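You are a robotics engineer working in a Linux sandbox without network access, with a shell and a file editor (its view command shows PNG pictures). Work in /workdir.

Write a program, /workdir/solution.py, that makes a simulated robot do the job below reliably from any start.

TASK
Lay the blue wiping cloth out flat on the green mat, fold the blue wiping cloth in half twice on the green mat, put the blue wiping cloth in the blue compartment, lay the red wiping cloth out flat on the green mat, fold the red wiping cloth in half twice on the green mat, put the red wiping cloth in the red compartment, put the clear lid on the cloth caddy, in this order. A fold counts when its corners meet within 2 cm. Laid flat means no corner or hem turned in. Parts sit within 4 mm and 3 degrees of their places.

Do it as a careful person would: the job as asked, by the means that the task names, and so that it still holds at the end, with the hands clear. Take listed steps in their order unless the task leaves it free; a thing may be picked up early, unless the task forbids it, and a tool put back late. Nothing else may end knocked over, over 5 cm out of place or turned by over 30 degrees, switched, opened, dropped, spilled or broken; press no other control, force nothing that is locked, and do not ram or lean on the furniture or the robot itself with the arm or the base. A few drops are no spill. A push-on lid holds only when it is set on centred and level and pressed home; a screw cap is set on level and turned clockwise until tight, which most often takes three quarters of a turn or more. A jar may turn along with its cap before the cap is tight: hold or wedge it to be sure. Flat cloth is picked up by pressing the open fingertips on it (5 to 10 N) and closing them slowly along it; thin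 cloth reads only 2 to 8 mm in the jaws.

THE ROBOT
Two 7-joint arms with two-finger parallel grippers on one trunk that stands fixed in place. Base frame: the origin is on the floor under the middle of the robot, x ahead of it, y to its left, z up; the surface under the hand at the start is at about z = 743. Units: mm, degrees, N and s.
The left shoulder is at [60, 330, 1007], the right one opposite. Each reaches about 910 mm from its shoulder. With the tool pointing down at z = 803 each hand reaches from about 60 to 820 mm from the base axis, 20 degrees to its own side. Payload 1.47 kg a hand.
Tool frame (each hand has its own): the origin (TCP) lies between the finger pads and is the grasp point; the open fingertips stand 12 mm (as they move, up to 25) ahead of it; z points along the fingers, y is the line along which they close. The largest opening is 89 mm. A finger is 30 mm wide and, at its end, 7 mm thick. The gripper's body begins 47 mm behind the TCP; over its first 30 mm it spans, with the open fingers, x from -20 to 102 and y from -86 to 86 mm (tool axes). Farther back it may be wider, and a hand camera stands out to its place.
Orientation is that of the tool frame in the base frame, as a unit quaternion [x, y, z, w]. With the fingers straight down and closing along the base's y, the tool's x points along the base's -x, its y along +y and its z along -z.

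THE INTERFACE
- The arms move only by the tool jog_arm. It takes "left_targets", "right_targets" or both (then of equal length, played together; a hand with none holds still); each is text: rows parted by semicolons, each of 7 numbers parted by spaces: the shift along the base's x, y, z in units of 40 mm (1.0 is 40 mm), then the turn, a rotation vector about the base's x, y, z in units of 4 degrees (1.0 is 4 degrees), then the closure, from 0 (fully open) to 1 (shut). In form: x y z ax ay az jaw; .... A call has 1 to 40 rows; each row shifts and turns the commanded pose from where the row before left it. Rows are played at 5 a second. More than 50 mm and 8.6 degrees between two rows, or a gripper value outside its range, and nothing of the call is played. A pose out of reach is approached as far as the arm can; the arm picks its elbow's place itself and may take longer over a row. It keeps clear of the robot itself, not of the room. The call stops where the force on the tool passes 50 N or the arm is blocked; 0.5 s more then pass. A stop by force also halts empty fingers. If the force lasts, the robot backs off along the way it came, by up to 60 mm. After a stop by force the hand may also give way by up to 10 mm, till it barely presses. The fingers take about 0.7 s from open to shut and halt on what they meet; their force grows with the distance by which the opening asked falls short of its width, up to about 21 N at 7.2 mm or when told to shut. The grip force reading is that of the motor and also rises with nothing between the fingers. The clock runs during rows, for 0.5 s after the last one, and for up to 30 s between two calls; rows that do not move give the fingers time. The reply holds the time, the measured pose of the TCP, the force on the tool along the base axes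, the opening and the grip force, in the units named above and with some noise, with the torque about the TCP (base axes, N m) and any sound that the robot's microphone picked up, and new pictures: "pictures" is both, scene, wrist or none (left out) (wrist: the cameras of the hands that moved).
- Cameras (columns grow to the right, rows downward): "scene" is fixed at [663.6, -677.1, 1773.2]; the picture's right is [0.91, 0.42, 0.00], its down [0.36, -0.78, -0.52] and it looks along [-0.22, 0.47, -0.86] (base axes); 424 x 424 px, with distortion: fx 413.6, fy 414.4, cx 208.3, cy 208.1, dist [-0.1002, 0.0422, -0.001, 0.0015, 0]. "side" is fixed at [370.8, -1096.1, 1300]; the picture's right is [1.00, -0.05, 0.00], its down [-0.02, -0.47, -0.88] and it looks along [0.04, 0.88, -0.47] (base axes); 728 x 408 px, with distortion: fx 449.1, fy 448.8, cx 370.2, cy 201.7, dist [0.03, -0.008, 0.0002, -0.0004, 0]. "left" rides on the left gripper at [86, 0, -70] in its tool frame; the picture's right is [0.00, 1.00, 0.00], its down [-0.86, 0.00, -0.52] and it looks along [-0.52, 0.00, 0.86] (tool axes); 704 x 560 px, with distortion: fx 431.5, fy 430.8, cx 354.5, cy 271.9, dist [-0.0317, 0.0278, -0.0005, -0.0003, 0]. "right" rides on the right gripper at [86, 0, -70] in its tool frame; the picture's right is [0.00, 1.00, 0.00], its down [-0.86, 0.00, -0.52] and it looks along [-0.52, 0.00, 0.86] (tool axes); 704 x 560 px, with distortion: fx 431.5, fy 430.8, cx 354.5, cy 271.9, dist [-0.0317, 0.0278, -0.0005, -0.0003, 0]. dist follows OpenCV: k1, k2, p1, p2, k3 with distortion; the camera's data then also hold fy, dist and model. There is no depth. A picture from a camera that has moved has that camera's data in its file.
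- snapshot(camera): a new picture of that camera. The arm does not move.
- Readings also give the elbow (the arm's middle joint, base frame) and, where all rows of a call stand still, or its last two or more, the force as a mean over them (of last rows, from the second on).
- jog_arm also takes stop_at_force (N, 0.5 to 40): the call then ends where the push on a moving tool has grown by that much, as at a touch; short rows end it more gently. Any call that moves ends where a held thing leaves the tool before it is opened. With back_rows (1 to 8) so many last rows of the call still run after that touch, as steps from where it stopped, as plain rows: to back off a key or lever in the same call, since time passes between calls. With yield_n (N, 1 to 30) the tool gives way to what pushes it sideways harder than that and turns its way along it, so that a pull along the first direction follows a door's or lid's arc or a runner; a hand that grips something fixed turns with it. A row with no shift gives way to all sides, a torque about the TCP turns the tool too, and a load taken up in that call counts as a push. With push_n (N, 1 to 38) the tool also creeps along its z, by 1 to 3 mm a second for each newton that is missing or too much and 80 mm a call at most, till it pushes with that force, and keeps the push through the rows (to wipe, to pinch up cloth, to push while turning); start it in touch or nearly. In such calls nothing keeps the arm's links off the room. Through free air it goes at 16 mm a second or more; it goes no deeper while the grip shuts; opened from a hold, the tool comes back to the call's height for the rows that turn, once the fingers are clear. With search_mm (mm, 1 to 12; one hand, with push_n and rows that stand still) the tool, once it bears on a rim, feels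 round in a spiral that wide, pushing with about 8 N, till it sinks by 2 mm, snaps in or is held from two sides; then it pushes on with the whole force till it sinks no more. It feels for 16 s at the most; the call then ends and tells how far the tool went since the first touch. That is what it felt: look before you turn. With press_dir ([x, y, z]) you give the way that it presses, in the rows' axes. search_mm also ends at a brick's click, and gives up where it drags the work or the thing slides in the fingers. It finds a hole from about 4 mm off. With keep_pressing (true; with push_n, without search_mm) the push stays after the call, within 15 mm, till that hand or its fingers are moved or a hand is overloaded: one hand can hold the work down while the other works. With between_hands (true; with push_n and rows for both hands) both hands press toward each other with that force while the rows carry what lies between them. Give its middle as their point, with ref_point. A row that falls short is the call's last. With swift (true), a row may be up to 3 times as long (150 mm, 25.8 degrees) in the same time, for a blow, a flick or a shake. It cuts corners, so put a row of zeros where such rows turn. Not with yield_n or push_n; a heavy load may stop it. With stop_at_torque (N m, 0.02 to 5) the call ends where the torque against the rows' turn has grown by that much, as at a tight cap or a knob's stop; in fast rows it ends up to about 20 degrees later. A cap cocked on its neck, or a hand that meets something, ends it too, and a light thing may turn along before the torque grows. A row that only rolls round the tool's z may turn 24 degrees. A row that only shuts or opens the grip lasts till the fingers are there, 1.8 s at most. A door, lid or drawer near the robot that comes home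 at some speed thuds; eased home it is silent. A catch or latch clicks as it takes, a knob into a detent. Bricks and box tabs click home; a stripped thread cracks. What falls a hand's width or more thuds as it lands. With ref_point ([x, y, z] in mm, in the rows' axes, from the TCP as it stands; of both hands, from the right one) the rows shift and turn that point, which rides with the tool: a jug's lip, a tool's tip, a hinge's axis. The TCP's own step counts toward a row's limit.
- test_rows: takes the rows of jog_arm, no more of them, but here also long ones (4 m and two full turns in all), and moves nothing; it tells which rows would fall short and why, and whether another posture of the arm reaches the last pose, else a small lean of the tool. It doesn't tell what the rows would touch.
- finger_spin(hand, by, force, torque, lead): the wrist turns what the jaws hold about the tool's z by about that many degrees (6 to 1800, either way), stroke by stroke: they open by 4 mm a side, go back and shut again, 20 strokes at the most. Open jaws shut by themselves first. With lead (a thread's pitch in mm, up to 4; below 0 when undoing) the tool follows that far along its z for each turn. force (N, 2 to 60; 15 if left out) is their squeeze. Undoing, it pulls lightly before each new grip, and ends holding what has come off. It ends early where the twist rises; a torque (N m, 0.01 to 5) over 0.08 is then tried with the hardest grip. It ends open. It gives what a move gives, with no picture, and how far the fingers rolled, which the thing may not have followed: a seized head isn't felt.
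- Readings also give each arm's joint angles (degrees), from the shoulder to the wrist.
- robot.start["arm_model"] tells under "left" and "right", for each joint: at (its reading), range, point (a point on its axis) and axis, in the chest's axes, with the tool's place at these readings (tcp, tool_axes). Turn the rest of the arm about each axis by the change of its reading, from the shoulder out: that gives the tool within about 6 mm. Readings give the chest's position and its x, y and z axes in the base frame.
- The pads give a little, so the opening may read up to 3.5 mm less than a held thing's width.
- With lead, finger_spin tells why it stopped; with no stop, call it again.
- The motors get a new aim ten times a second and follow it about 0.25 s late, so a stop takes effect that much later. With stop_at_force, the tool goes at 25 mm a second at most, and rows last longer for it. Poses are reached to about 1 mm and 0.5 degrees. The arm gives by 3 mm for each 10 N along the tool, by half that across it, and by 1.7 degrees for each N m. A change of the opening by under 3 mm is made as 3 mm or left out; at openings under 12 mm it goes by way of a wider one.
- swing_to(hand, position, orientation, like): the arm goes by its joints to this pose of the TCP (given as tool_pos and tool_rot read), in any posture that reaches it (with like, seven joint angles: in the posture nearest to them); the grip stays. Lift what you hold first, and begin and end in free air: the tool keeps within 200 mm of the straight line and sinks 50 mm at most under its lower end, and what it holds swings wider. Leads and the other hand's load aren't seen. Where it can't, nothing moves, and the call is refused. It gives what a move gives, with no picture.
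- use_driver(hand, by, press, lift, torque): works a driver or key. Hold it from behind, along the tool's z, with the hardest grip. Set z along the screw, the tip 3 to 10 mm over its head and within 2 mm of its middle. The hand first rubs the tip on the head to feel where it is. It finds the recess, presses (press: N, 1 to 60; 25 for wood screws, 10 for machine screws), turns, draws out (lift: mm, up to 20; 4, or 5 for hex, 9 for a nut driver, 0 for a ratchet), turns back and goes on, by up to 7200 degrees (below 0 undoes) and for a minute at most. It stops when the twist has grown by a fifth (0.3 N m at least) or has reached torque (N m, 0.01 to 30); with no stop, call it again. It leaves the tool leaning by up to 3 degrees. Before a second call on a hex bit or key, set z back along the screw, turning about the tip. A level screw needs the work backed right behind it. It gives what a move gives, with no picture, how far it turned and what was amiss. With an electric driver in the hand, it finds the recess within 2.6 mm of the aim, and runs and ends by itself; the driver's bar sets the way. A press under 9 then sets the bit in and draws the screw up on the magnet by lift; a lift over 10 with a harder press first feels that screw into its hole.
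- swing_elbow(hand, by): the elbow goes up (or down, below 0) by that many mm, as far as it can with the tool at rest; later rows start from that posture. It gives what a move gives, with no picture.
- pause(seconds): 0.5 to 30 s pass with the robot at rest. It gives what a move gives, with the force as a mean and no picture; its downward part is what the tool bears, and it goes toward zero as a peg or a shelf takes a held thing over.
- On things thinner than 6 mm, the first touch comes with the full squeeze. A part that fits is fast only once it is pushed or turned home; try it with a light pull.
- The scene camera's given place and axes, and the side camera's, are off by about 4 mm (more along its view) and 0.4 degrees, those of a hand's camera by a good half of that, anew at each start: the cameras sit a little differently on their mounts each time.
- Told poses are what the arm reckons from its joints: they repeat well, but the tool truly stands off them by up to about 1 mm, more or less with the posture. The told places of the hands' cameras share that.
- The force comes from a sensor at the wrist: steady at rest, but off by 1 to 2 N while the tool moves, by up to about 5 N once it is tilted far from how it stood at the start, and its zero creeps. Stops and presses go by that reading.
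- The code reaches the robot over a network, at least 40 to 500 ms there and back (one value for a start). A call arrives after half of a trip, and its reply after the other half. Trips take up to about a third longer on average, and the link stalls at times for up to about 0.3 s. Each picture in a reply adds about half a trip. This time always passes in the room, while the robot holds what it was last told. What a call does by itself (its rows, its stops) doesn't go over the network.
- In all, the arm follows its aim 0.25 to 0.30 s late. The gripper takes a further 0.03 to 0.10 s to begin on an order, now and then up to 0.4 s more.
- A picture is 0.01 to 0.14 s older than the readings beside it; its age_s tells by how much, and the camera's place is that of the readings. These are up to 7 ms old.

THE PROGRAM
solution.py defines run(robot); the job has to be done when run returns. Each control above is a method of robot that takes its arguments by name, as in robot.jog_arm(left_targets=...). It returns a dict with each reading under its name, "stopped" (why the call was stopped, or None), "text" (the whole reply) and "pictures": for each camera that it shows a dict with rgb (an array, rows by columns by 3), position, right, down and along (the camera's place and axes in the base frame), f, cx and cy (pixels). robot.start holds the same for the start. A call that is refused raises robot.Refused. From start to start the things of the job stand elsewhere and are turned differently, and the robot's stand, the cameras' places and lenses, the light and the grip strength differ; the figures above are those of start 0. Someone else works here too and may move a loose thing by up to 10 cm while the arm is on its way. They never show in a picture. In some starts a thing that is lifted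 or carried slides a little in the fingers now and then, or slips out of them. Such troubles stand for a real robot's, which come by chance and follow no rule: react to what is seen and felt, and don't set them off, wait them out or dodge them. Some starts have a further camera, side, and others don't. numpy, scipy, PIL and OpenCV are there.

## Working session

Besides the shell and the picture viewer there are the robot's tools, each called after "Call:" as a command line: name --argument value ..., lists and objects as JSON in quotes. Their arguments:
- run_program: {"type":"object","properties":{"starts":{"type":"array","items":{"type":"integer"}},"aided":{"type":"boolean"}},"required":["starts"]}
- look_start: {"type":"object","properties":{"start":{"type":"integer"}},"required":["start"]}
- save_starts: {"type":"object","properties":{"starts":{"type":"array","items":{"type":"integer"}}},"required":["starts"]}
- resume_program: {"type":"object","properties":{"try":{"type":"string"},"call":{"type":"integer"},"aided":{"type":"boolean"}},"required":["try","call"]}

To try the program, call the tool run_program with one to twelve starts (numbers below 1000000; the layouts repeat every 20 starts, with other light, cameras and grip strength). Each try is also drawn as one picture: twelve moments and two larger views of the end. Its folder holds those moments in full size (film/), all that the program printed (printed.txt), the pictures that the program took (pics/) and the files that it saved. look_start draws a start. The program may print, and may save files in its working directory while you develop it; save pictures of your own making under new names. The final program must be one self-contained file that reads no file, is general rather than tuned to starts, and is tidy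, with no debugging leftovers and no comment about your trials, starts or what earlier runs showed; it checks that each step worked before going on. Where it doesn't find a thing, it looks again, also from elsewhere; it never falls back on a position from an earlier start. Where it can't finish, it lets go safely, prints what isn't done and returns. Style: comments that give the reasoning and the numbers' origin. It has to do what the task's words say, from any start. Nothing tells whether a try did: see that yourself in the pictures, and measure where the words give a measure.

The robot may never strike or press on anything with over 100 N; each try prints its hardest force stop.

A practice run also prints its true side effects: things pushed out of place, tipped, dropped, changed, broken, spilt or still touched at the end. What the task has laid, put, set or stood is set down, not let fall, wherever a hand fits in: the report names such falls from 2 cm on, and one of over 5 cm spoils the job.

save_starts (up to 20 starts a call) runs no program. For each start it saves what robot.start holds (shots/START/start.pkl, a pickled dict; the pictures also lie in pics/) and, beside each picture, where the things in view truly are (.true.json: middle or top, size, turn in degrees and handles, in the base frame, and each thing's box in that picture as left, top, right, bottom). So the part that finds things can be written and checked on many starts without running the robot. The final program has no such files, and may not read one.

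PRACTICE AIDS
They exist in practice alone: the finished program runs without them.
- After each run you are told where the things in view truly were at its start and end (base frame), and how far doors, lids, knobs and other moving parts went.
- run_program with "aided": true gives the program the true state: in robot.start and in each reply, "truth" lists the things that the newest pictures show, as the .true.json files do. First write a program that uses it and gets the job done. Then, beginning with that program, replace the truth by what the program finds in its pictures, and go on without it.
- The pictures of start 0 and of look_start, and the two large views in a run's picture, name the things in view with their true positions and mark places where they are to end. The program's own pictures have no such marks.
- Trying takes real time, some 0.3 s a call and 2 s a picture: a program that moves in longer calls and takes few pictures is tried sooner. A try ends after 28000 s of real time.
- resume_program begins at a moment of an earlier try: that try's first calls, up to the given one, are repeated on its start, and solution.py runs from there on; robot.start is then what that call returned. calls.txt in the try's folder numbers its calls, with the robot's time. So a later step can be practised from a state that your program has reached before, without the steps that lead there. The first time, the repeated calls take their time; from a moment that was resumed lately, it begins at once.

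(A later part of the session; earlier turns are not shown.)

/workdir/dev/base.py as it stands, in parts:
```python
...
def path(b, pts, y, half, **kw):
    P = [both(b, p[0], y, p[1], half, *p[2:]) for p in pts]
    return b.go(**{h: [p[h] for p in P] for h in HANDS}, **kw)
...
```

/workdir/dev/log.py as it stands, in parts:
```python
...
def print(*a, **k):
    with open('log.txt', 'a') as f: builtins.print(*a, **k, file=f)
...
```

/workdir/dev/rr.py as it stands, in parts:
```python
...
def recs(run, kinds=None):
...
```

```bash
cd /workdir; cat dev/unf.py; cat dev/show.py; for s in 19 15; do echo == $s; cut -c1-150 runs/055_start$s/log.txt | sed -n '7,75p' | grep -v "seen\|hem way"; done
```

```text
import sys,re,glob,numpy as np
for f in sorted(glob.glob('/workdir/runs/%s_*/log.txt'%sys.argv[1])):
    L=open(f).read().splitlines(); out=None; last=0
    for l in L:
        m=re.search(r'pic (\d+)',l)
        if m: last=int(m.group(1))
        if '>> unfurl' in l: out=[f.split('/')[-2][4:], l.split()[0], 'k%d'%last, l.split()[-1]]; continue
        if out is None: continue
        if 'pinch' in l:
            out.append('| k%d '%last+re.search(r'pinch (\w)',l).group(1)+' w'+re.search(r' w([\d.]+)',l).group(1)+' F'+re.search(r'F \[\(([\d.]+)',l).group(1))
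        if ' hang l' in l and len(re.findall(r'[lr]\(',l))==1:
            z=float(re.search(r'l\(-?\d+,-?\d+,(\d+)',l).group(1)); out.append('z%d'%z)
        if l.startswith('span'): out.append(l)
        if 'Trouble:' in l: out.append('TROUBLE '+l.split(':')[1][:30]); print(*out); out=None; continue
        if 'seen' in l: out.append('=> '+re.search(r'area ([\d.]+)',l).group(1)); print(*out); out=None
import sys, pickle, glob, os
exec(''.join(open(f).read() for f in sorted(glob.glob('/workdir/src/*.py'))))
ims = []; sz = int(sys.argv[2]); R = int(os.environ.get('R', 230))
for f in sys.argv[3:]:
    shot, t, tips, col, _ = pickle.load(open(f, 'rb'))
    if shot['along'][2] > -0.8:
        im = cv2.resize(shot['rgb'][:, 72:632, ::-1], (sz, sz), interpolation=cv2.INTER_AREA)
    else:
        c = shot['position'][:2] + shot['along'][:2] * (743 - shot['position'][2]) / shot['along'][2]
        v = TopView(shot, c); Ps = v.cloths(col)
        P = min(Ps, key=lambda p: length(p.centre - c)) if Ps else None
        if P is not None: c = (P.outline.min(0) + P.outline.max(0)) / 2
        v = TopView(shot, c, (R, R)); Ps = v.cloths(col)
        im = v.rgb[:, :, ::-1].copy(); im[v.seen == 0] //= 3
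        px = lambda p: (int(round(p[1] - v.origin[1])), int(round(p[0] - v.origin[0])))
        if t and 'own_corners' in t:
            for k in t['own_corners']: cv2.circle(im, px(k), 7, (0, 255, 255), 1)
        if Ps and not os.environ.get('PLAIN'):
            P = min(Ps, key=lambda p: length(p.centre - c))
            for k in P.corners(): cv2.putText(im, '%.1f' % k.doubt, px(k.place - 22 * k.inward + [4, -12]), 0, 0.6, (0, 0, 0), 2)
        g = f.replace('k_', 'p_')
        if os.path.exists(g):
            for h, (xy, yaw) in pickle.load(open(g, 'rb')).items():
                r = np.array([np.cos(np.radians(yaw)), np.sin(np.radians(yaw))])
                for s in (1, -1): cv2.line(im, px(xy + s * 21 * across(r) - 15 * r), px(xy + s * 21 * across(r) + 15 * r), (255, 0, 255), 3)
        im = cv2.resize(im, (sz, sz), interpolation=cv2.INTER_AREA)
    cv2.putText(im, f.split('/')[-2].replace('_start', ' s') + ' ' + f[-6:-4] + (' %.2f' % t['lies_open'] if t and 'lies_open' in t else ''), (4, 14), 0, 0.45, (0, 255, 255), 1)
    ims.append(im)
cols = int(sys.argv[1])
while len(ims) % cols: ims.append(np.zeros_like(ims[0]))
cv2.imwrite('/workdir/t.png', np.vstack([np.hstack(ims[i:i + cols]) for i in range(0, len(ims), cols)]))
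== 19
mat [487.6  -3.6] [489.0, -5.0, 743.0] {'right': array([-1.54727054, -0.61987741]), 'left': array([-2.84852687,  2.19136836])}
 15s pic 4 left 334,325,-2 318,223,-2 297,175,-1 459,231,-1 0.27
 17s pic 5 left 334,325,-2 318,223,-2 297,175,-1 459,231,-1 0.27
 17s >> unfurl 334,325,-2 318,223,-2 297,175,-1 459,231,-1 0.27
     pinch l [349, 159] y117 w2.8 F [(6.5, 3.3)]
 32s pic 6 right 516,-10,64 481,38,148 468,63,380 471,-4,205 0.12
 34s    hang l(398,-163,328)w2.8 429,-205,16 402,-159,101 380,-137,333 388,-202,157 0.12
 40s    laid l(398,298,8)w2.0 422,4,1 399,114,1 394,326,3 327,170,12 0.4
 44s pic 7 right 422,4,1 399,114,1 394,326,3 327,170,12 0.4
     pinch r [405, 53] y-300 w2.4 F [(2.5, 0.7)]
span 270
 60s    hang l(189,131,210)w2.4 r(189,-137,209)w2.4 201,-171,187 188,-35,17 150,158,181 149,11,89 0.17
 65s    laid l(545,130,9)w2.4 r(544,-137,6)w2.4 542,-169,1 380,-35,8 544,151,1 435,10,6 0.47
 69s pic 8 left 542,-169,1 377,-44,8 530,170,1 429,4,6 0.48
     pinch l [424, -35] y244 w2.0 F [(2.4, 1.7)]
span 176
 86s    hang l(776,83,249)w2.4 r(776,-90,250)w2.4 779,-114,227 795,96,219 841,67,72 783,17,249 0.14
 91s    laid l(407,83,10)w2.4 r(408,-90,7)w2.4 398,-112,1 437,101,1 554,102,1 425,19,18 0.27
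 97s pic 9 right 373,-102,6 413,122,1 555,101,1 422,23,12 0.31
 97s >> unfurl 373,-102,6 413,122,1 555,101,1 422,23,12 0.31
     pinch l [387, 78] y113 w3.2 F [(6.3, 2.3)]
114s pic 10 right 454,22,221 496,62,342 537,-71,212 483,-27,361 0.12
115s pic 11 right 452,22,116 496,63,236 539,-70,107 484,-26,256 0.12
118s    hang l(397,-164,232)w3.2 364,-182,79 406,-138,200 446,-273,71 393,-226,219 0.12
123s    laid l(398,183,7)w3.2 351,29,1 422,218,-2 529,59,5 384,124,14 0.28
128s pic 12 right 358,20,1 425,219,-1 529,62,9 378,125,19 0.29
128s >> unfurl 358,20,1 425,219,-1 529,62,9 378,125,19 0.29
     pinch l [349, 79] y55 w3.2 F [(5.4, 4.1)]
147s pic 13 right 509,-11,363 423,84,195 449,26,78 535,71,187 0.11
150s    hang l(398,-164,321)w3.2 420,-211,311 334,-115,143 365,-164,24 438,-123,134 0.11
155s    laid l(398,292,9)w3.2 404,248,24 377,221,0 335,67,12 438,208,-2 0.24
159s pic 14 right 405,248,24 377,221,0 335,67,11 438,208,-2 0.24
     pinch r [374, 95] y-300 w3.6 F [(5.0, 2.6)]
177s pic 15 right 404,245,23 376,221,-2 321,64,3 435,206,-2 0.24
     pinch r [396, 67] y-300 w0.0 F [(4.2, 2.1)]
191s pic 16 right 406,245,22 376,221,-2 326,61,4 436,207,-2 0.24
     pinch r [398, 103] y-300 w3.6 F [(8.4, 2.8)]
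span 214
206s    hang l(183,104,249)w2.8 r(185,-110,249)w3.2 204,57,251 196,-9,144 185,-175,211 205,-27,135 0.15
210s    laid l(557,102,13)w2.8 r(554,-110,7)w3.2 562,51,25 506,2,1 560,-177,3 559,6,1 0.21
216s pic 17 right 608,54,5 501,6,1 530,-179,5 556,5,1 0.25
216s >> unfurl 608,54,5 501,6,1 530,-179,5 556,5,1 0.25
     pinch l [529, 17] y85 w3.6 F [(5.6, 4.2)]
233s pic 18 right 518,81,271 473,26,353 446,-45,232 477,12,334 0.14
235s pic 19 right 516,80,166 473,27,248 447,-44,126 477,12,228 0.14
238s    hang l(397,-163,216)w3.6 421,-121,113 383,-174,195 353,-251,77 387,-188,176 0.15
242s    laid l(397,166,8)w3.6 453,163,9 383,154,1 389,-23,5 397,135,1 0.24
248s pic 20 right 454,162,8 375,150,3 389,-24,5 397,135,1 0.26
248s >> unfurl 454,162,8 375,150,3 389,-24,5 397,135,1 0.26
     pinch l [405, 32] y91 w3.6 F [(8.2, 3.2)]
264s pic 21 right 485,112,108 529,31,233 482,-16,379 546,18,241 0.12
267s    hang l(397,-162,269)w3.6 404,-68,6 439,-167,128 391,-216,274 455,-181,136 0.13
272s    laid l(397,228,8)w3.6 391,48,17 459,139,4 394,175,20 499,159,1 0.35
277s pic 22 right 391,48,17 458,137,1 400,171,9 500,158,1 0.36
277s >> unfurl 391,48,17 458,137,1 400,171,9 500,158,1 0.36
     pinch l [350, 85] y91 w8.8 F [(6.6, 2.8)]
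295s pic 23 right 491,-8,392 520,33,205 438,8,47 501,31,130 0.1
== 15
mat [488.1  95.8] [489.0, 95.0, 743.0] {'right': array([1.82910102, 0.93290554]), 'left': array([-3.41838673,  1.40735482])}
 18s pic 4 left 262,475,-2 302,383,-2 345,272,-2 403,447,1 0.32
 18s >> unfurl 262,475,-2 302,383,-2 345,272,-2 403,447,1 0.32
     pinch l [380, 316] y70 w3.1 F [(5.9, -0.2)]
 33s pic 5 right 488,169,89 491,94,158 480,88,357 504,168,209 0.12
 36s    hang l(398,-63,302)w3.1 411,-18,17 400,-106,85 390,-112,284 419,-30,136 0.12
 41s    laid l(398,366,9)w3.1 409,131,3 390,174,4 374,337,15 401,312,-2 0.33
 44s pic 6 right 409,131,3 390,174,4 374,337,15 401,312,-2 0.33
     pinch r [431, 180] y-242 w3.7 F [(4.6, 2.4)]
 58s pic 7 right 409,120,3 390,166,4 376,335,16 399,301,-2 0.32
     pinch r [412, 172] y-257 w2.7 F [(4.2, 3.2)]
span 212
 71s    hang l(184,193,249)w3.1 r(185,-18,249)w2.7 175,-58,264 182,-15,248 162,156,247 175,147,89 0.19
 76s    laid l(555,192,10)w3.1 r(555,-18,7)w2.7 543,-35,31 550,-15,6 532,153,9 437,160,6 0.33
 82s pic 8 right 544,-72,15 540,-18,6 551,138,15 437,162,6 0.37
 82s >> unfurl 544,-72,15 540,-18,6 551,138,15 437,162,6 0.37
     pinch l [484, 149] y111 w2.0 F [(4.6, 2.0)]
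101s pic 9 right 456,126,173 465,95,226 527,113,312 473,166,350 0.11
102s pic 10 right 454,123,68 464,93,121 529,115,205 474,166,245 0.11
105s    hang l(398,-64,258)w2.0 375,-66,56 384,-99,108 443,-75,194 384,-34,234 0.1
110s    laid l(399,315,8)w2.0 359,104,10 378,150,8 443,279,0 372,348,4 0.28
116s pic 11 right 357,106,10 377,151,8 446,279,-2 365,352,-2 0.3
116s >> unfurl 357,106,10 377,151,8 446,279,-2 365,352,-2 0.3
     pinch l [400, 137] y89 w4.1 F [(7.7, 1.5)]
133s pic 12 right 469,101,352 444,94,277 521,183,105 452,131,162 0.12
136s    hang l(399,-64,280)w4.1 380,-100,258 354,-102,180 437,-1,13 368,-62,67 0.13
141s    laid l(399,342,7)w4.1 373,313,18 328,359,-2 481,140,6 366,194,1 0.36
144s pic 13 right 372,313,18 328,359,-2 481,140,6 366,194,1 0.36
     pinch r [494, 191] y-230 w3.1 F [(4.5, 1.5)]
span 238
159s    hang l(188,205,209)w4.4 r(188,-31,209)w3.1 171,168,191 185,179,84 170,-67,199 131,70,131 0.15
163s    laid l(544,204,7)w4.8 r(543,-31,6)w3.1 521,174,17 435,188,1 522,-66,1 434,51,1 0.36
168s pic 14 left 503,185,21 442,189,2 525,-68,1 431,48,1 0.41
     pinch l [482, 159] y197 w2.4 F [(5.5, 2.1)]
span 195
183s    hang l(776,179,248)w2.4 r(774,-3,249)w3.1 820,253,181 797,206,232 755,-17,243 745,134,199 0.2
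187s    laid l(410,180,9)w2.4 r(408,-3,9)w3.1 474,264,1 431,210,1 389,-16,13 400,141,0 0.33
193s pic 15 right 511,286,-2 387,266,1 346,17,1 360,166,1 0.46
193s >> unfurl 511,286,-2 387,266,1 346,17,1 360,166,1 0.46
     pinch l [513, 224] y147 w2.0 F [(7.4, 2.4)]
210s pic 16 right 509,175,346 503,93,199 475,84,91 489,205,155 0.1
214s    hang l(398,-62,343)w2.0 420,-25,316 417,-104,168 394,-112,60 399,5,125 0.11
220s    laid l(399,420,7)w2.0 432,427,8 446,282,6 330,187,1 410,327,-2 0.33
223s pic 17 right 431,426,6 446,282,6 330,187,1 410,327,-2 0.33
     pinch r [340, 210] y-300 w3.1 F [(5.0, 2.1)]
span 257
239s    hang l(189,215,209)w2.0 r(189,-41,208)w3.1 224,230,192 207,111,46 185,-63,209 197,65,94 0.15
244s    laid l(543,215,6)w2.0 r(544,-40,6)w3.1 580,249,5 420,126,3 541,-71,1 465,76,3 0.33
248s pic 18 left 577,259,5 423,129,3 541,-73,1 466,76,3 0.36
     pinch l [469, 109] y208 w2.0 F [(4.9, 2.3)]
span 182
264s    hang l(776,178,249)w2.4 r(777,-3,249)w3.1 837,151,65 802,197,228 766,-24,230 766,146,219 0.15
268s    laid l(406,180,8)w2.4 r(408,-3,9)w3.1 569,236,11 434,204,1 388,-24,2 390,146,9 0.29
275s pic 19 right 574,234,12 430,213,1 387,-15,5 380,150,6 0.3
275s >> unfurl 574,234,12 430,213,1 387,-15,5 380,150,6 0.3
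     pinch l [536, 203] y68 w3.1 F [(7.5, 2.8)]
291s pic 20 right 504,177,377 505,125,206 481,60,105 454,121,236 0.1
294s    hang l(398,-63,348)w3.1 415,-24,352 416,-77,181 395,-126,79 366,-78,211 0.09
300s    laid l(398,424,8)w3.1 414,464,11 421,295,-2 381,133,1 381,286,7 0.31
```

```bash
cd /workdir; python3 dev/unf.py 053 | cut -c1-190; echo; python3 dev/unf.py 055 | cut -c1-190
```

```text
start1 14s k4 0.27 | k4 l w3.2 F7.6 z348 | k6 r w2.4 F2.9 span 351 | k7 l w2.4 F4.7 span 218 => 0.889
start1 500s k24 0.47 | k24 l w2.4 F8.7 z382 | k26 r w2.4 F3.6 span 333 | k27 l w2.8 F2.2 span 207 => 0.859
start1 664s k31 0.27 | k31 l w4.4 F6.0 z230 => 0.333
start1 696s k33 0.34 | k33 l w2.8 F3.9 z339 | k35 r w2.8 F5.7 span 214 => 0.827
start11 16s k4 0.3 | k4 l w4.0 F7.6 z306 | k6 r w4.8 F6.5 | k7 r w5.2 F5.4 | k8 r w4.4 F4.3 span 211 => 0.303
start11 110s k10 0.32 | k10 l w4.0 F3.0 z232 => 0.295
start11 142s k12 0.31 | k12 l w4.8 F7.4 z232 => 0.273
start11 177s k14 0.29 | k14 l w2.4 F3.2 z341 | k16 r w4.0 F6.0 | k17 r w4.4 F5.0 | k18 r w4.4 F3.0 span 279 | k19 l w0.0 F4.0 | k20 l w1.6 F6.6 span 166 TROUBLE  stopped in row 20 (left hand
start11 323s k22 0.44 | k22 l w3.2 F2.6 z326 | k24 r w3.6 F5.5 | k25 r w3.6 F2.9 | k26 r w4.4 F2.8 span 303 | k27 l w4.8 F3.8 | k28 l w3.2 F5.2 span 135 TROUBLE  the hands hold the cloth too
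start11 456s k29 0.33 | k29 l w5.2 F3.0 z335 | k31 r w2.4 F7.5 span 316 | k32 l w2.4 F3.8 span 176 => 0.600
start11 546s k33 0.61 | k33 l w2.8 F4.0 z327 | k35 r w4.0 F4.9 | k36 r w4.8 F4.0 | k37 r w4.8 F3.5 span 321 | k38 l w2.4 F4.4 span 157 => 0.463
start12 18s k4 0.3 | k4 l w3.6 F8.6 z231 => 0.385
start12 48s k6 0.41 | k6 l w2.4 F8.3 z316 | k8 r w2.4 F3.3 span 309 | k9 l w2.4 F3.2 span 231 => 0.708
start12 346s k18 0.27 | k18 l w1.9 F8.5 z354 | k20 r w2.4 F2.8 span 336 | k21 l w2.9 F4.1 span 228 => 0.476
start12 481s k24 0.5 | k24 l w2.4 F8.3 z315 | k26 r w3.1 F2.4 span 256 | k27 l w4.8 F4.8 => 0.400
start12 558s k29 0.4 | k29 l w3.6 F3.6 z298 => 0.338
start12 590s k31 0.36 | k31 l w2.4 F2.3 z319 | k33 r w5.5 F4.9 | k34 r w2.4 F7.6 span 311 => 0.244
start12 664s k36 0.24 | k36 l w4.1 F2.2 z308 | k38 r w2.4 F3.1 span 267 | k39 l w2.4 F4.0 span 168 => 0.621
start16 17s k5 0.29 | k5 l w2.3 F4.8 z393 | k7 r w2.3 F4.2 span 314 | k8 l w2.3 F2.9 span 231 => 0.843
start16 200s k13 0.34 | k13 l w3.6 F7.6 z357 | k15 r w2.9 F3.8 TROUBLE  the left hand holds no cloth
start16 306s k18 0.57 | k18 l w2.9 F3.6 z300 | k20 r w2.1 F4.7 span 266 | k21 l w2.9 F5.8 span 148 TROUBLE  the hands hold the cloth too 
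start16 386s k22 0.26 | k22 l w4.4 F6.1 z278 => 0.274
start16 417s k24 0.28 | k24 l w3.6 F6.1 z302 | k26 r w2.9 F5.7 span 264 | k27 l w3.9 F5.7 | k28 l w3.6 F2.9 | k29 l w3.1 F3.4 span 167 => 0.218
start16 530s k30 0.22 | k30 l w3.6 F9.5 z230 => 0.214
start16 562s k32 0.23 | k32 l w3.1 F6.8 z307 | k34 r w3.9 F3.8 | k35 r w3.6 F4.2 | k36 r w3.9 F3.1 span 271 | k37 l w3.1 F4.8 span 155 => 0.503
start18 15s k4 0.28 | k4 l w3.2 F2.9 z320 | k6 r w2.4 F4.4 span 281 | k7 l w2.4 F2.4 span 203 => 0.684
start18 314s k18 0.64 | k18 l w2.8 F3.0 z403 | k20 r w2.8 F4.8 span 328 | k21 l w3.2 F3.3 span 208 => 0.352
start18 395s k22 0.37 | k22 l w3.6 F3.3 z348 | k24 r w3.6 F4.8 | k25 r w4.0 F4.8 | k26 r w5.2 F2.6 span 295 | k27 l w3.2 F1.8 span 184 => 0.285
start18 512s k28 0.3 | k28 l w4.0 F3.0 z338 | k30 r w3.2 F6.6 span 296 | k31 l w4.4 F3.3 | k32 l w4.8 F3.6 | k33 l w4.4 F5.1 span 194 => 0.287
start18 614s k34 0.31 | k34 l w2.0 F9.7 z331 | k36 r w2.0 F9.0 span 283 | k37 l w2.4 F4.9 span 172 => 0.618
start19 16s k5 0.27 | k5 l w2.4 F4.9 z332 | k7 r w2.8 F3.7 span 335 | k8 l w2.8 F3.4 span 207 => 0.829
start19 174s k12 0.29 | k12 l w0.0 F7.0 TROUBLE  the left hand holds no cloth
start19 196s k13 0.3 | k13 l w0.0 F6.5 TROUBLE  the left hand holds no cloth
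start19 219s k14 0.3 | k14 l w0.0 F7.4 TROUBLE  the left hand holds no cloth
start19 239s k15 0.3 | k15 l w2.4 F7.1 z315 | k17 r w2.0 F6.9 span 246 | k18 l w3.6 F3.4 => 0.362
start19 318s k19 0.37 | k19 l w2.8 F3.2 z382 | k21 r w3.6 F5.9 | k22 r w3.6 F4.1 | k23 r w4.1 F5.5 span 313 | k24 l w2.8 F3.4 span 227 => 0.902
start19 634s k36 0.28 | k36 l w3.6 F6.7 z230 => 0.320
start19 662s k38 0.32 | k38 l w2.4 F6.4 => 0.296
start19 694s k40 0.29 | k40 l w3.2 F5.8 => 0.260
start19 725s k42 0.24 | k42 l w2.4 F5.4 => 0.257
start19 756s k44 0.24 | k44 l w3.2 F6.3 => 0.237
start19 786s k46 0.23 | k46 l w4.3 F7.0 => 0.307
start22 14s k4 0.3 | k4 l w3.6 F10.4 z231 => 0.351
start22 43s k6 0.38 | k6 l w2.3 F6.4 z339 | k8 r w6.0 F7.4 | k9 r w3.9 F4.3 | k10 r w3.6 F4.3 span 196 => 0.369
start22 151s k12 0.4 | k12 l w4.7 F4.9 z230 => 0.241
start22 182s k14 0.25 | k14 l w3.6 F7.3 z313 => 0.284
start22 216s k17 0.31 | k17 l w2.9 F7.6 z302 | k19 r w3.6 F6.9 | k20 r w3.9 F5.1 | k21 r w3.6 F7.3 span 287 => 0.295
start22 302s k24 0.31 | k24 l w3.9 F4.9 z306 | k26 r w3.9 F4.7 | k27 r w3.9 F1.1 | k28 r w3.6 F3.7 span 242 | k29 l w2.1 F4.1 span 162 TROUBLE  stopped in row 20 (left hand)
start22 412s k30 0.5 | k30 l w3.1 F2.1 z371 | k32 r w3.9 F3.3 | k33 r w0.0 F3.9 | k34 r w3.9 F5.8 span 332 | k35 l w9.9 F4.0 | k36 l w3.1 F3.3 span 162 TROUBLE  stopped in row 20 (left hand)
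start22 533s k38 0.43 | k38 l w3.9 F2.5 z333 | k40 r w4.7 F2.6 | k41 r w0.0 F2.0 | k42 r w2.1 F7.1 span 317 | k43 l w7.3 F3.2 | k44 l w2.9 F2.2 span 218 => 0.580
start25 16s k4 0.27 | k4 l w2.9 F6.2 z314 | k6 r w2.9 F4.7 span 258 | k7 l w2.9 F1.7 span 233 => 0.775
start25 192s k12 0.28 | k12 l w2.9 F4.8 z311 | k14 r w0.0 F2.7 | k15 r w2.9 F6.9 span 365 | k16 l w3.6 F2.5 | k17 l w3.1 F3.3 span 321 => 0.401
start25 311s k19 0.43 | k19 l w3.6 F2.4 z285 => 0.286
start25 342s k21 0.3 | k21 l w5.5 F5.6 z231 => 0.185
start25 366s k23 0.2 | k23 l w3.6 F4.9 z231 => 0.222
start25 398s k25 0.23 | k25 l w2.9 F6.2 z306 | k27 r w0.0 F5.4 | k28 r w2.9 F7.9 span 222 => 0.762
start25 650s k38 0.38 | k38 l w2.4 F2.6 z271 => 0.357
start30 15s k4 0.3 | k4 l w2.6 F4.0 z390 | k6 r w2.9 F4.9 span 311 | k7 l w2.9 F3.1 span 234 => 0.838
start30 197s k12 0.53 | k12 l w6.1 F8.8 z265 => 0.301
start30 228s k14 0.31 | k14 l w0.0 F6.8 TROUBLE  the left hand holds no cloth
start30 309s k17 0.44 | k17 l w3.2 F10.5 z273 => 0.276
start30 343s k19 0.29 | k19 l w2.9 F7.0 z317 | k21 r w2.9 F2.4 span 300 | k22 l w2.9 F2.4 span 224 => 0.923
start33 16s k4 0.27 | k4 l w6.1 F7.1 z231 => 0.267
start33 46s k6 0.29 | k6 l w0.0 F5.6 TROUBLE  the left hand holds no cloth
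start33 67s k7 0.3 | k7 l w0.0 F5.6 TROUBLE  the left hand holds no cloth
start33 112s k9 0.4 | k9 l w2.5 F3.3 z347 | k11 r w2.5 F3.9 span 334 => 0.347
start33 182s k13 0.37 | k13 l w3.2 F3.4 z373 | k15 r w2.5 F3.1 span 324 | k16 l w4.0 F5.6 | k17 l w4.8 F3.0 | k18 l w4.0 F4.1 span 212 => 0.415
start33 287s k19 0.45 | k19 l w3.2 F4.1 z367 | k21 r w2.5 F2.5 span 312 | k22 l w4.4 F4.7 | k23 l w3.6 F4.6 | k24 l w3.6 F3.9 span 203 => 0.376
start33 426s k26 0.45 | k26 l w9.7 F6.6 z361 | k28 r w6.8 F3.3 | k29 r w4.4 F2.8 | k30 r w4.4 F3.0 span 268 | k31 l w0.0 F4.3 | k32 l w2.1 F7.5 span 247 => 0.317
start33 585s k34 0.38 | k34 l w3.2 F4.9 z302 | k36 r w2.5 F2.2 span 250 | k37 l w2.5 F3.4 span 222 => 0.362
start7 14s k4 0.29 | k4 l w3.3 F6.2 z354 | k6 r w3.3 F4.4 span 292 | k7 l w2.3 F3.4 span 230 => 0.832
start7 270s k14 0.27 | k14 l w3.3 F9.1 z299 | k16 r w2.0 F4.9 span 212 => 0.331
start7 327s k17 0.33 | k17 l w5.0 F5.7 z294 => 0.378
start7 354s k19 0.39 | k19 l w3.3 F5.5 z281 => 0.335
start7 381s k21 0.35 | k21 l w2.6 F5.2 z253 => 0.248
start7 407s k23 0.26 | k23 l w4.3 F7.5 z231 => 0.264
start7 438s k25 0.27 | k25 l w3.6 F5.9 z261 => 0.289
start7 472s k27 0.3 | k27 l w2.6 F8.5 z269 => 0.332
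start7 505s k29 0.35 | k29 l w2.6 F6.8 z280 => 0.409
start7 536s k31 0.42 | k31 l w2.6 F6.2 z317 | k33 r w2.6 F5.6 span 300 | k34 l w3.6 F3.6 | k35 l w4.0 F2.6 | k36 l w2.3 F2.2 span 276 | k37 r w2.6 F4.2 span 258 => 0.268
start7 660s k39 0.27 | k39 l w5.0 F4.8 z269 => 0.311
start9 17s k4 0.27 | k4 l w2.9 F2.9 z396 | k6 r w2.9 F2.5 span 335 | k7 l w2.9 F3.8 span 182 => 0.751
start9 108s k8 0.77 | k8 l w2.9 F5.3 z351 | k10 r w2.9 F3.1 span 317 | k11 l w2.4 F4.9 span 207 => 0.849
start9 351s k18 0.47 | k18 l w6.1 F6.4 z266 => 0.365
start9 450s k22 0.4 | k22 l w2.9 F5.7 z261 => 0.296
start9 489s k24 0.32 | k24 l w4.8 F10.7 z256 => 0.373
start9 527s k26 0.41 | k26 l w2.9 F11.1 z255 => 0.319
start9 563s k28 0.34 | k28 l w4.0 F10.1 z256 => 0.311
start9 599s k30 0.33 | k30 l w2.9 F7.4 z274 => 0.331
start9 636s k32 0.35 | k32 l w2.9 F6.6 z334 | k34 r w3.2 F7.1 span 294 | k35 l w2.4 F3.4 span 203 => 0.733

start10 15s k4 0.3 | k4 l w2.1 F5.4 z344 | k6 r w2.1 F5.1 span 252 | k7 l w2.1 F2.6 span 150 => 0.539
start10 95s k8 0.55 | k8 l w2.8 F9.1 z258 => 0.358
start10 128s k10 0.37 | k10 l w2.1 F6.2 z294 | k12 r w3.5 F8.8 | k13 r w4.9 F7.2 | k14 r w2.4 F7.9 span 215 => 0.714
start10 367s k23 0.29 | k23 l w2.4 F5.1 z297 | k25 r w2.4 F5.4 span 233 => 0.449
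start10 421s k26 0.45 | k26 l w2.1 F4.3 z382 | k28 r w2.4 F4.2 span 270 | k29 l w3.8 F5.2 | k30 l w3.5 F4.6 | k31 l w3.8 F4.9 span 136 TROUBLE  the hands hold the cloth too 
start10 570s k33 0.35 | k33 l w2.8 F7.7 z284 | k35 r w0.0 F6.9 => 0.331
start11 16s k4 0.3 | k4 l w3.2 F8.6 z287 | k6 r w2.8 F7.9 span 201 => 0.297
start11 144s k9 0.68 | k9 l w2.0 F4.9 z358 | k11 r w2.4 F4.4 span 270 | k12 l w2.0 F6.0 span 150 => 0.601
start11 270s k14 0.42 | k14 l w4.8 F5.9 z262 => 0.308
start11 304s k16 0.33 | k16 l w4.0 F6.1 z255 => 0.310
start11 338s k18 0.33 | k18 l w2.4 F8.6 z329 | k20 r w4.8 F7.9 | k21 r w0.0 F7.2 | k22 r w0.0 F11.7 => 0.291
start11 420s k24 0.32 | k24 l w3.2 F13.8 z189 => 0.245
start11 451s k27 0.26 | k27 l w2.8 F9.8 z239 => 0.305
start11 486s k30 0.32 | k30 l w2.4 F6.2 z302 | k32 r w2.0 F7.5 span 245 | k33 l w2.0 F4.7 span 199 => 0.861
start13 16s k4 0.27 | k4 l w4.1 F7.1 z264 => 0.332
start13 48s k7 0.36 | k7 l w2.4 F5.5 z297 | k9 r w2.0 F5.7 span 270 | k10 l w3.7 F5.1 | k11 l w2.7 F4.1 span 175 => 0.467
start13 148s k12 0.46 | k12 l w2.0 F7.0 z294 | k14 r w1.7 F5.5 span 255 | k15 l w3.7 F4.2 | k16 l w2.0 F2.9 span 151 => 0.351
start13 245s k17 0.35 | k17 l w3.1 F4.5 z255 => 0.215
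start13 286s k20 0.22 | k20 l w5.1 F9.7 z198 => 0.293
start13 320s k23 0.29 | k23 l w2.4 F4.9 z327 | k25 r w1.7 F5.7 span 248 => 0.344
start13 384s k27 0.34 | k27 l w3.1 F3.7 z263 => 0.295
start13 417s k29 0.3 | k29 l w2.4 F4.8 z262 => 0.411
start13 451s k31 0.41 | k31 l w2.0 F9.3 z323 | k33 r w2.7 F5.5 span 270 | k34 l w3.7 F5.3 => 0.423
start14 15s k4 0.27 | k4 l w5.5 F8.9 z245 => 0.322
start14 45s k7 0.34 | k7 l w2.9 F4.7 z285 => 0.340
start14 81s k10 0.36 | k10 l w2.9 F6.3 z309 | k12 r w3.5 F4.0 | k13 r w6.4 F4.2 | k14 r w6.7 F4.7 span 251 | k15 l w36.0 F4.7 => 0.372
start14 176s k16 0.4 | k16 l w2.0 F9.8 z304 | k18 r w3.5 F3.1 | k19 r w2.3 F5.2 span 253 => 0.467
start14 250s k21 0.47 | k21 l w4.3 F2.9 z290 => 0.319
start14 292s k24 0.35 | k24 l w2.9 F2.9 z340 | k26 r w2.3 F4.2 span 270 | k27 l w1.7 F4.4 span 171 => 0.392
start14 369s k28 0.4 | k28 l w3.2 F4.0 z294 | k30 r w2.3 F7.5 span 245 => 0.457
start14 427s k32 0.46 | k32 l w3.2 F2.2 z287 | k34 r w2.3 F5.2 span 270 | k35 l w3.5 F3.8 | k36 l w4.3 F2.1 | k37 l w4.1 F1.7 span 215 => 0.226
start15 18s k4 0.32 | k4 l w3.1 F5.9 z302 | k6 r w3.7 F4.6 | k7 r w2.7 F4.2 span 212 => 0.361
start15 82s k8 0.37 | k8 l w2.0 F4.6 z258 => 0.282
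start15 116s k11 0.3 | k11 l w4.1 F7.7 z280 | k13 r w3.1 F4.5 span 238 | k14 l w2.4 F5.5 span 195 => 0.440
start15 193s k15 0.46 | k15 l w2.0 F7.4 z343 | k17 r w3.1 F5.0 span 257 | k18 l w2.0 F4.9 span 182 => 0.279
start15 275s k19 0.3 | k19 l w3.1 F7.5 z348 | k21 r w2.7 F4.2 span 270 | k22 l w3.1 F5.1 span 157 TROUBLE  the hands would touch each ot
start15 347s k23 0.33 | k23 l w4.4 F6.8 z342 | k25 r w2.4 F3.6 span 261 => 0.375
start15 406s k27 0.39 | k27 l w3.1 F5.9 z346 | k29 r w2.7 F5.6 span 270 => 0.320
start15 468s k31 0.34 | k31 l w3.7 F4.5 z343 | k33 r w2.4 F6.6 span 270 => 0.309
start19 17s k5 0.27 | k5 l w2.8 F6.5 z328 | k7 r w2.4 F2.5 span 270 | k8 l w2.0 F2.4 span 176 => 0.299
start19 97s k9 0.31 | k9 l w3.2 F6.3 z232 => 0.280
start19 128s k12 0.29 | k12 l w3.2 F5.4 z321 | k14 r w3.6 F5.0 | k15 r w0.0 F4.2 | k16 r w3.6 F8.4 span 214 => 0.251
start19 216s k17 0.25 | k17 l w3.6 F5.6 z216 => 0.239
start19 248s k20 0.26 | k20 l w3.6 F8.2 z269 => 0.346
start19 277s k22 0.36 | k22 l w8.8 F6.6 z382 | k24 r w3.2 F7.7 span 270 => 0.348
start19 338s k26 0.36 | k26 l w3.6 F2.6 z359 | k28 r w4.1 F8.3 | k29 r w4.8 F7.9 | k30 r w4.1 F7.6 span 259 => 0.286
start19 430s k33 0.3 | k33 l w2.8 F3.0 z371 | k35 r w4.1 F8.9 | k36 r w4.8 F8.2 | k37 r w4.3 F7.0 span 264 => 0.291
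start2 14s k4 0.3 | k4 l w5.2 F8.0 z264 => 0.323
start2 43s k7 0.36 | k7 l w2.3 F4.9 z278 => 0.425
start2 73s k9 0.45 | k9 l w2.3 F3.9 z324 | k11 r w2.7 F3.8 span 260 | k12 l w2.7 F3.5 span 205 => 0.784
start2 279s k21 0.28 | k21 l w2.7 F8.2 z287 | k23 r w2.3 F3.6 span 254 | k24 l w2.1 F2.5 span 157 => 0.598
start2 350s k25 0.61 | k25 l w2.3 F3.1 z286 | k27 r w2.7 F2.6 span 231 => 0.407
start2 412s k29 0.41 | k29 l w2.3 F2.7 z263 => 0.293
start2 444s k31 0.3 | k31 l w2.7 F7.1 z286 | k33 r w3.1 F2.7 span 246 => 0.396
start2 508s k35 0.4 | k35 l w4.0 F4.4 z313 | k37 r w1.7 F1.9 span 270 | k38 l w4.4 F5.9 | k39 l w2.7 F4.7 span 131 TROUBLE  the hands hold the cloth too 
start3 19s k5 0.3 | k5 l w2.0 F3.1 z336 | k7 r w2.4 F7.7 span 254 | k8 l w2.4 F2.2 span 229 => 0.825
start3 182s k13 0.28 | k13 l w7.7 F9.2 z372 | k15 r w3.6 F8.4 | k16 r w4.1 F8.3 | k17 r w2.7 F7.6 span 232 => 0.312
start3 269s k18 0.31 | k18 l w1.5 F6.0 z319 | k20 r w2.7 F3.4 span 270 | k21 l w2.0 F2.1 span 212 => 0.480
start3 359s k22 0.47 | k22 l w2.7 F2.2 z379 | k24 r w2.4 F7.8 span 270 | k25 l w9.5 F3.8 | k26 l w2.7 F2.7 span 133 TROUBLE  the hands hold the cloth too 
start3 451s k27 0.45 | k27 l w2.4 F5.5 z340 | k29 r w2.0 F2.3 span 270 | k30 l w2.0 F4.9 span 185 => 0.785
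start4 15s k4 0.27 | k4 l w2.7 F6.4 z317 | k6 r w3.5 F3.7 | k7 r w2.7 F3.0 span 254 => 0.324
start4 92s k9 0.34 | k9 l w3.1 F2.4 z335 | k11 r w3.5 F3.9 | k12 r w0.0 F3.0 | k13 r w3.1 F5.1 span 270 => 0.346
start4 182s k15 0.36 | k15 l w5.9 F3.0 z290 => 0.292
start4 218s k18 0.32 | k18 l w2.7 F3.2 z371 => 0.207
start4 250s k21 0.26 | k21 l w1.2 F6.9 TROUBLE  the left hand holds no cloth
start4 272s k22 0.24 | k22 l w2.0 F6.8 z226 => 0.275
start4 306s k25 0.29 | k25 l w3.9 F6.2 z284 => 0.249
start4 340s k28 0.28 | k28 l w2.7 F9.2 z324 | k30 r w3.9 F5.2 | k31 r w5.1 F4.7 => 0.306
start4 402s k33 0.35 | k33 l w3.9 F11.0 z262 => 0.261
start4 430s k35 0.28 | k35 l w3.5 F7.7 z326 | k37 r w3.1 F7.7 span 242 | k38 l w3.9 F4.7 | k39 l w3.5 F3.4 => 0.421
start5 26s k4 0.27 | k4 l w2.9 F6.1 z274 => 0.258
start5 117s k8 0.29 | k8 l w4.8 F4.8 z355 | k10 r w0.0 F4.3 | k11 r w0.8 F5.7 | k12 r w2.1 F7.1 span 244 TROUBLE  stopped in row 12 (left hand)
start5 210s k14 0.32 | k14 l w2.9 F4.4 z309 | k16 r w2.9 F2.9 span 270 | k17 l w2.5 F3.3 span 166 => 0.308
start5 306s k18 0.3 | k18 l w2.9 F5.2 z281 | k20 r w2.5 F4.2 span 239 | k21 l w2.5 F5.5 span 254 => 0.328
start5 479s k25 0.32 | k25 l w6.8 F8.0 z327 | k27 r w2.5 F4.0 span 270 | k28 l w3.2 F8.2 span 171 => 0.436
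start6 17s k4 0.28 | k4 l w5.0 F3.3 z326 | k6 r w2.3 F2.9 span 252 | k7 l w2.3 F4.7 span 154 TROUBLE  the hands would touch each ot
start6 136s k9 0.53 | k9 l w2.3 F2.3 z319 | k11 r w2.6 F4.0 span 270 | k12 l w2.3 F2.1 span 160 => 0.427
start6 223s k13 0.43 | k13 l w2.6 F5.2 z276 => 0.311
start6 253s k15 0.33 | k15 l w2.6 F5.6 z323 | k17 r w2.6 F7.3 span 270 | k18 l w2.3 F4.0 span 167 => 0.546
start6 357s k20 0.41 | k20 l w3.3 F5.2 z276 => 0.333
start6 389s k22 0.35 | k22 l w2.3 F5.5 z287 => 0.366
start6 428s k25 0.38 | k25 l w2.3 F3.1 z295 => 0.336
start6 461s k28 0.35 | k28 l w3.3 F4.6 z322 | k30 r w2.6 F7.4 span 256 | k31 l w2.0 F6.6 span 171 => 0.769
start8 17s k5 0.29 | k5 l w3.2 F7.6 z346 | k7 r w2.4 F2.7 span 270 | k8 l w4.1 F4.6 | k9 l w4.1 F1.1 | k10 l w2.0 F1.6 span 144 => 0.432
start8 133s k11 0.45 | k11 l w2.7 F6.1 z308 | k13 r w3.6 F6.3 | k14 r w4.4 F2.8 | k15 r w0.0 F5.8 => 0.351
start8 220s k17 0.39 | k17 l w2.4 F11.1 z273 => 0.255
start8 249s k19 0.27 | k19 l w3.6 F5.5 z271 => 0.272
start8 302s k21 0.29 | k21 l w2.4 F7.4 z339 | k23 r w2.0 F3.9 span 270 | k24 l w2.4 F2.3 span 175 => 0.377
start8 386s k25 0.4 | k25 l w2.0 F6.5 z332 | k27 r w2.0 F3.3 span 270 | k28 l w2.7 F6.0 span 252 | k29 r w2.4 F2.8 span 170 => 0.497
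```

```bash
cd /workdir; R=230 python3 dev/show.py 8 245 runs/055_start10/k_0{4,6,7,8}.pkl runs/055_start19/k_0{5,7,8,9}.pkl runs/055_start11/k_{09,11,12,13}.pkl runs/055_start14/k_{24,26,27,28}.pkl runs/055_start8/k_{21,23,24,25}.pkl runs/055_start6/k_{09,11,12,13}.pkl  runs/053_start1/k_0{4,6,7,8}.pkl runs/053_start30/k_0{4,6,7,8}.pkl runs/053_start19/k_0{5,7,8,9}.pkl runs/053_start16/k_0{5,7,8,9}.pkl
```

```text
(no output)
```

View /workdir/t.png

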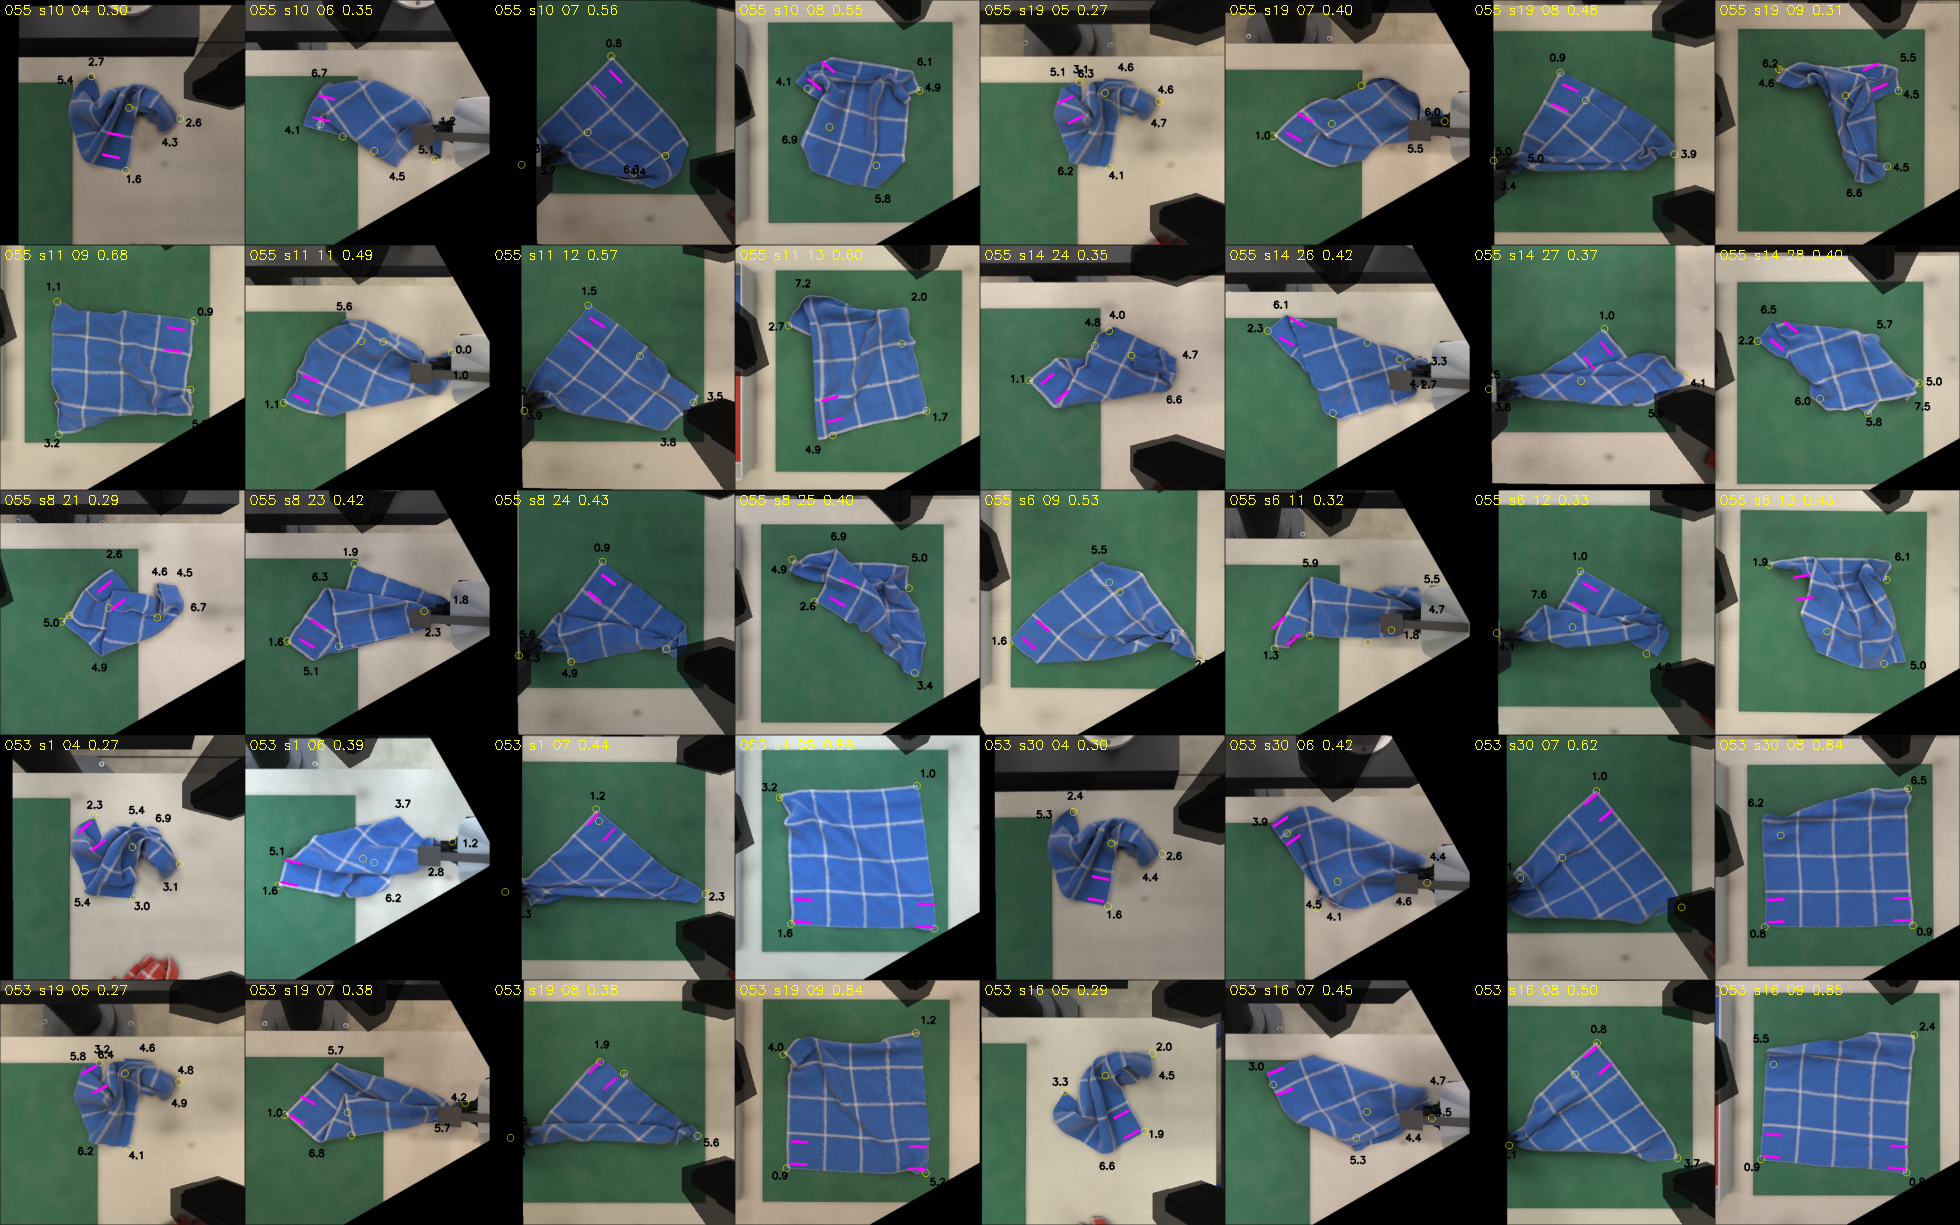

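```bash
cd /workdir; python3 dev/f2a.py 055; R=130 PLAIN=1 python3 dev/show.py 5 380 $(python3 - <<'E'
import sys
sys.path.insert(0,'dev'); from rr import *
for s in ('10','2','3'):
    R=[r for r in recs('055',['f2','shear','stow']) if r['s']==s]
    o=[pic(R[0],'pic0')]+[pic(r) for r in R]
    print(*(o+[o[-1]]*5)[:4], o[-1].replace('055','055'))
E
)
```

```text
10 f2 lean=30 zb=9 up=0 w=58
    strip  R [4, -4, -7] L [5, -11, -2]
    hang   [[-1, -13, -1], [3, -1, -17], [-3, -4, 9], [1, 18, 9]] {'l': [500.1, 237.8, 135.9, 3.8], 'r': [399.3, 237.3, 136.8, 9.4]}
    laid   [[-3, -16, -2], [12, 22, 4], [-2, -4, -1], [-8, -2, -1]] 
    after  [[-2, -16, -2], [12, 22, 5], [-2, -4, -1], [-8, -2, -1]] 
10 shear sopen=80 sx=8 sy=-16
    before [[-2, -16, -2], [12, 22, 5], [-2, -4, -1], [-8, -2, -1]] 
    after  [[-1, -15, -2], [12, 21, 4], [-3, -3, -2], [-8, -2, 0]] 
10 stow deep=42 spress=7 bite=0
    before [[-1, -15, -2], [12, 21, 4], [-3, -3, -2], [-8, -2, 0]] 
    hang   [[-4, -15, -3], [15, 20, 4], [-3, -3, -2], [-8, -2, 0]] {'r': [459.6, -8.9, 3.6, 4.9]}
    after  [[2, 6, -6], [4, 12, 5], [0, -8, 1], [-6, -10, 1]] 
2 f2 lean=30 zb=14 up=12 w=58
    strip  R [10, 4, -1] L [9, 5, 1]
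    hang   [[-16, -14, 3], [-12, -10, 0], [12, 11, -7], [14, 12, 4]] {'l': [505.3, 241.5, 139.8, 3.6], 'r': [402.3, 241.8, 141.9, 4.4]}
    laid   [[-12, -13, -1], [0, 3, -2], [10, 9, 2], [2, 1, 2]] 
    after  [[-12, -13, -2], [0, 3, -2], [10, 9, 2], [2, 1, 2]] 
2 shear sopen=0 sx=8 sy=-16
    before [[-12, -13, -2], [0, 3, -2], [10, 9, 2], [2, 1, 2]] 
    after  [[-13, -14, -2], [0, 2, -2], [10, 10, 2], [3, 2, 2]] 
2 stow deep=42 spress=4 bite=1
    before [[-13, -14, -2], [0, 2, -2], [10, 10, 2], [3, 2, 2]] 
    hang   [[-14, -12, -2], [0, 4, -4], [10, 10, 2], [4, -4, 2]] {'r': [461.1, -7.2, 3.6, 9.7]}
    after  [[-54, -3, -29], [37, 14, 29], [44, -7, 29], [-26, -5, -29]] 
3 f2 lean=10 zb=14 up=0 w=50
    strip  R [1, -5, -1] L [4, -2, -4]
    hang   [[-23, 0, 26], [-19, -3, 2], [17, -2, -18], [24, 6, -11]] {'l': [399.3, 133.7, 134.3, 4.1], 'r': [503.4, 133.4, 133.9, 4.8]}
    laid   [[-21, -44, 0], [-17, -6, -1], [15, 26, -1], [22, 24, 2]] 
    after  [[-21, -42, -1], [-16, -6, -2], [15, 24, -2], [21, 22, 4]] 
```

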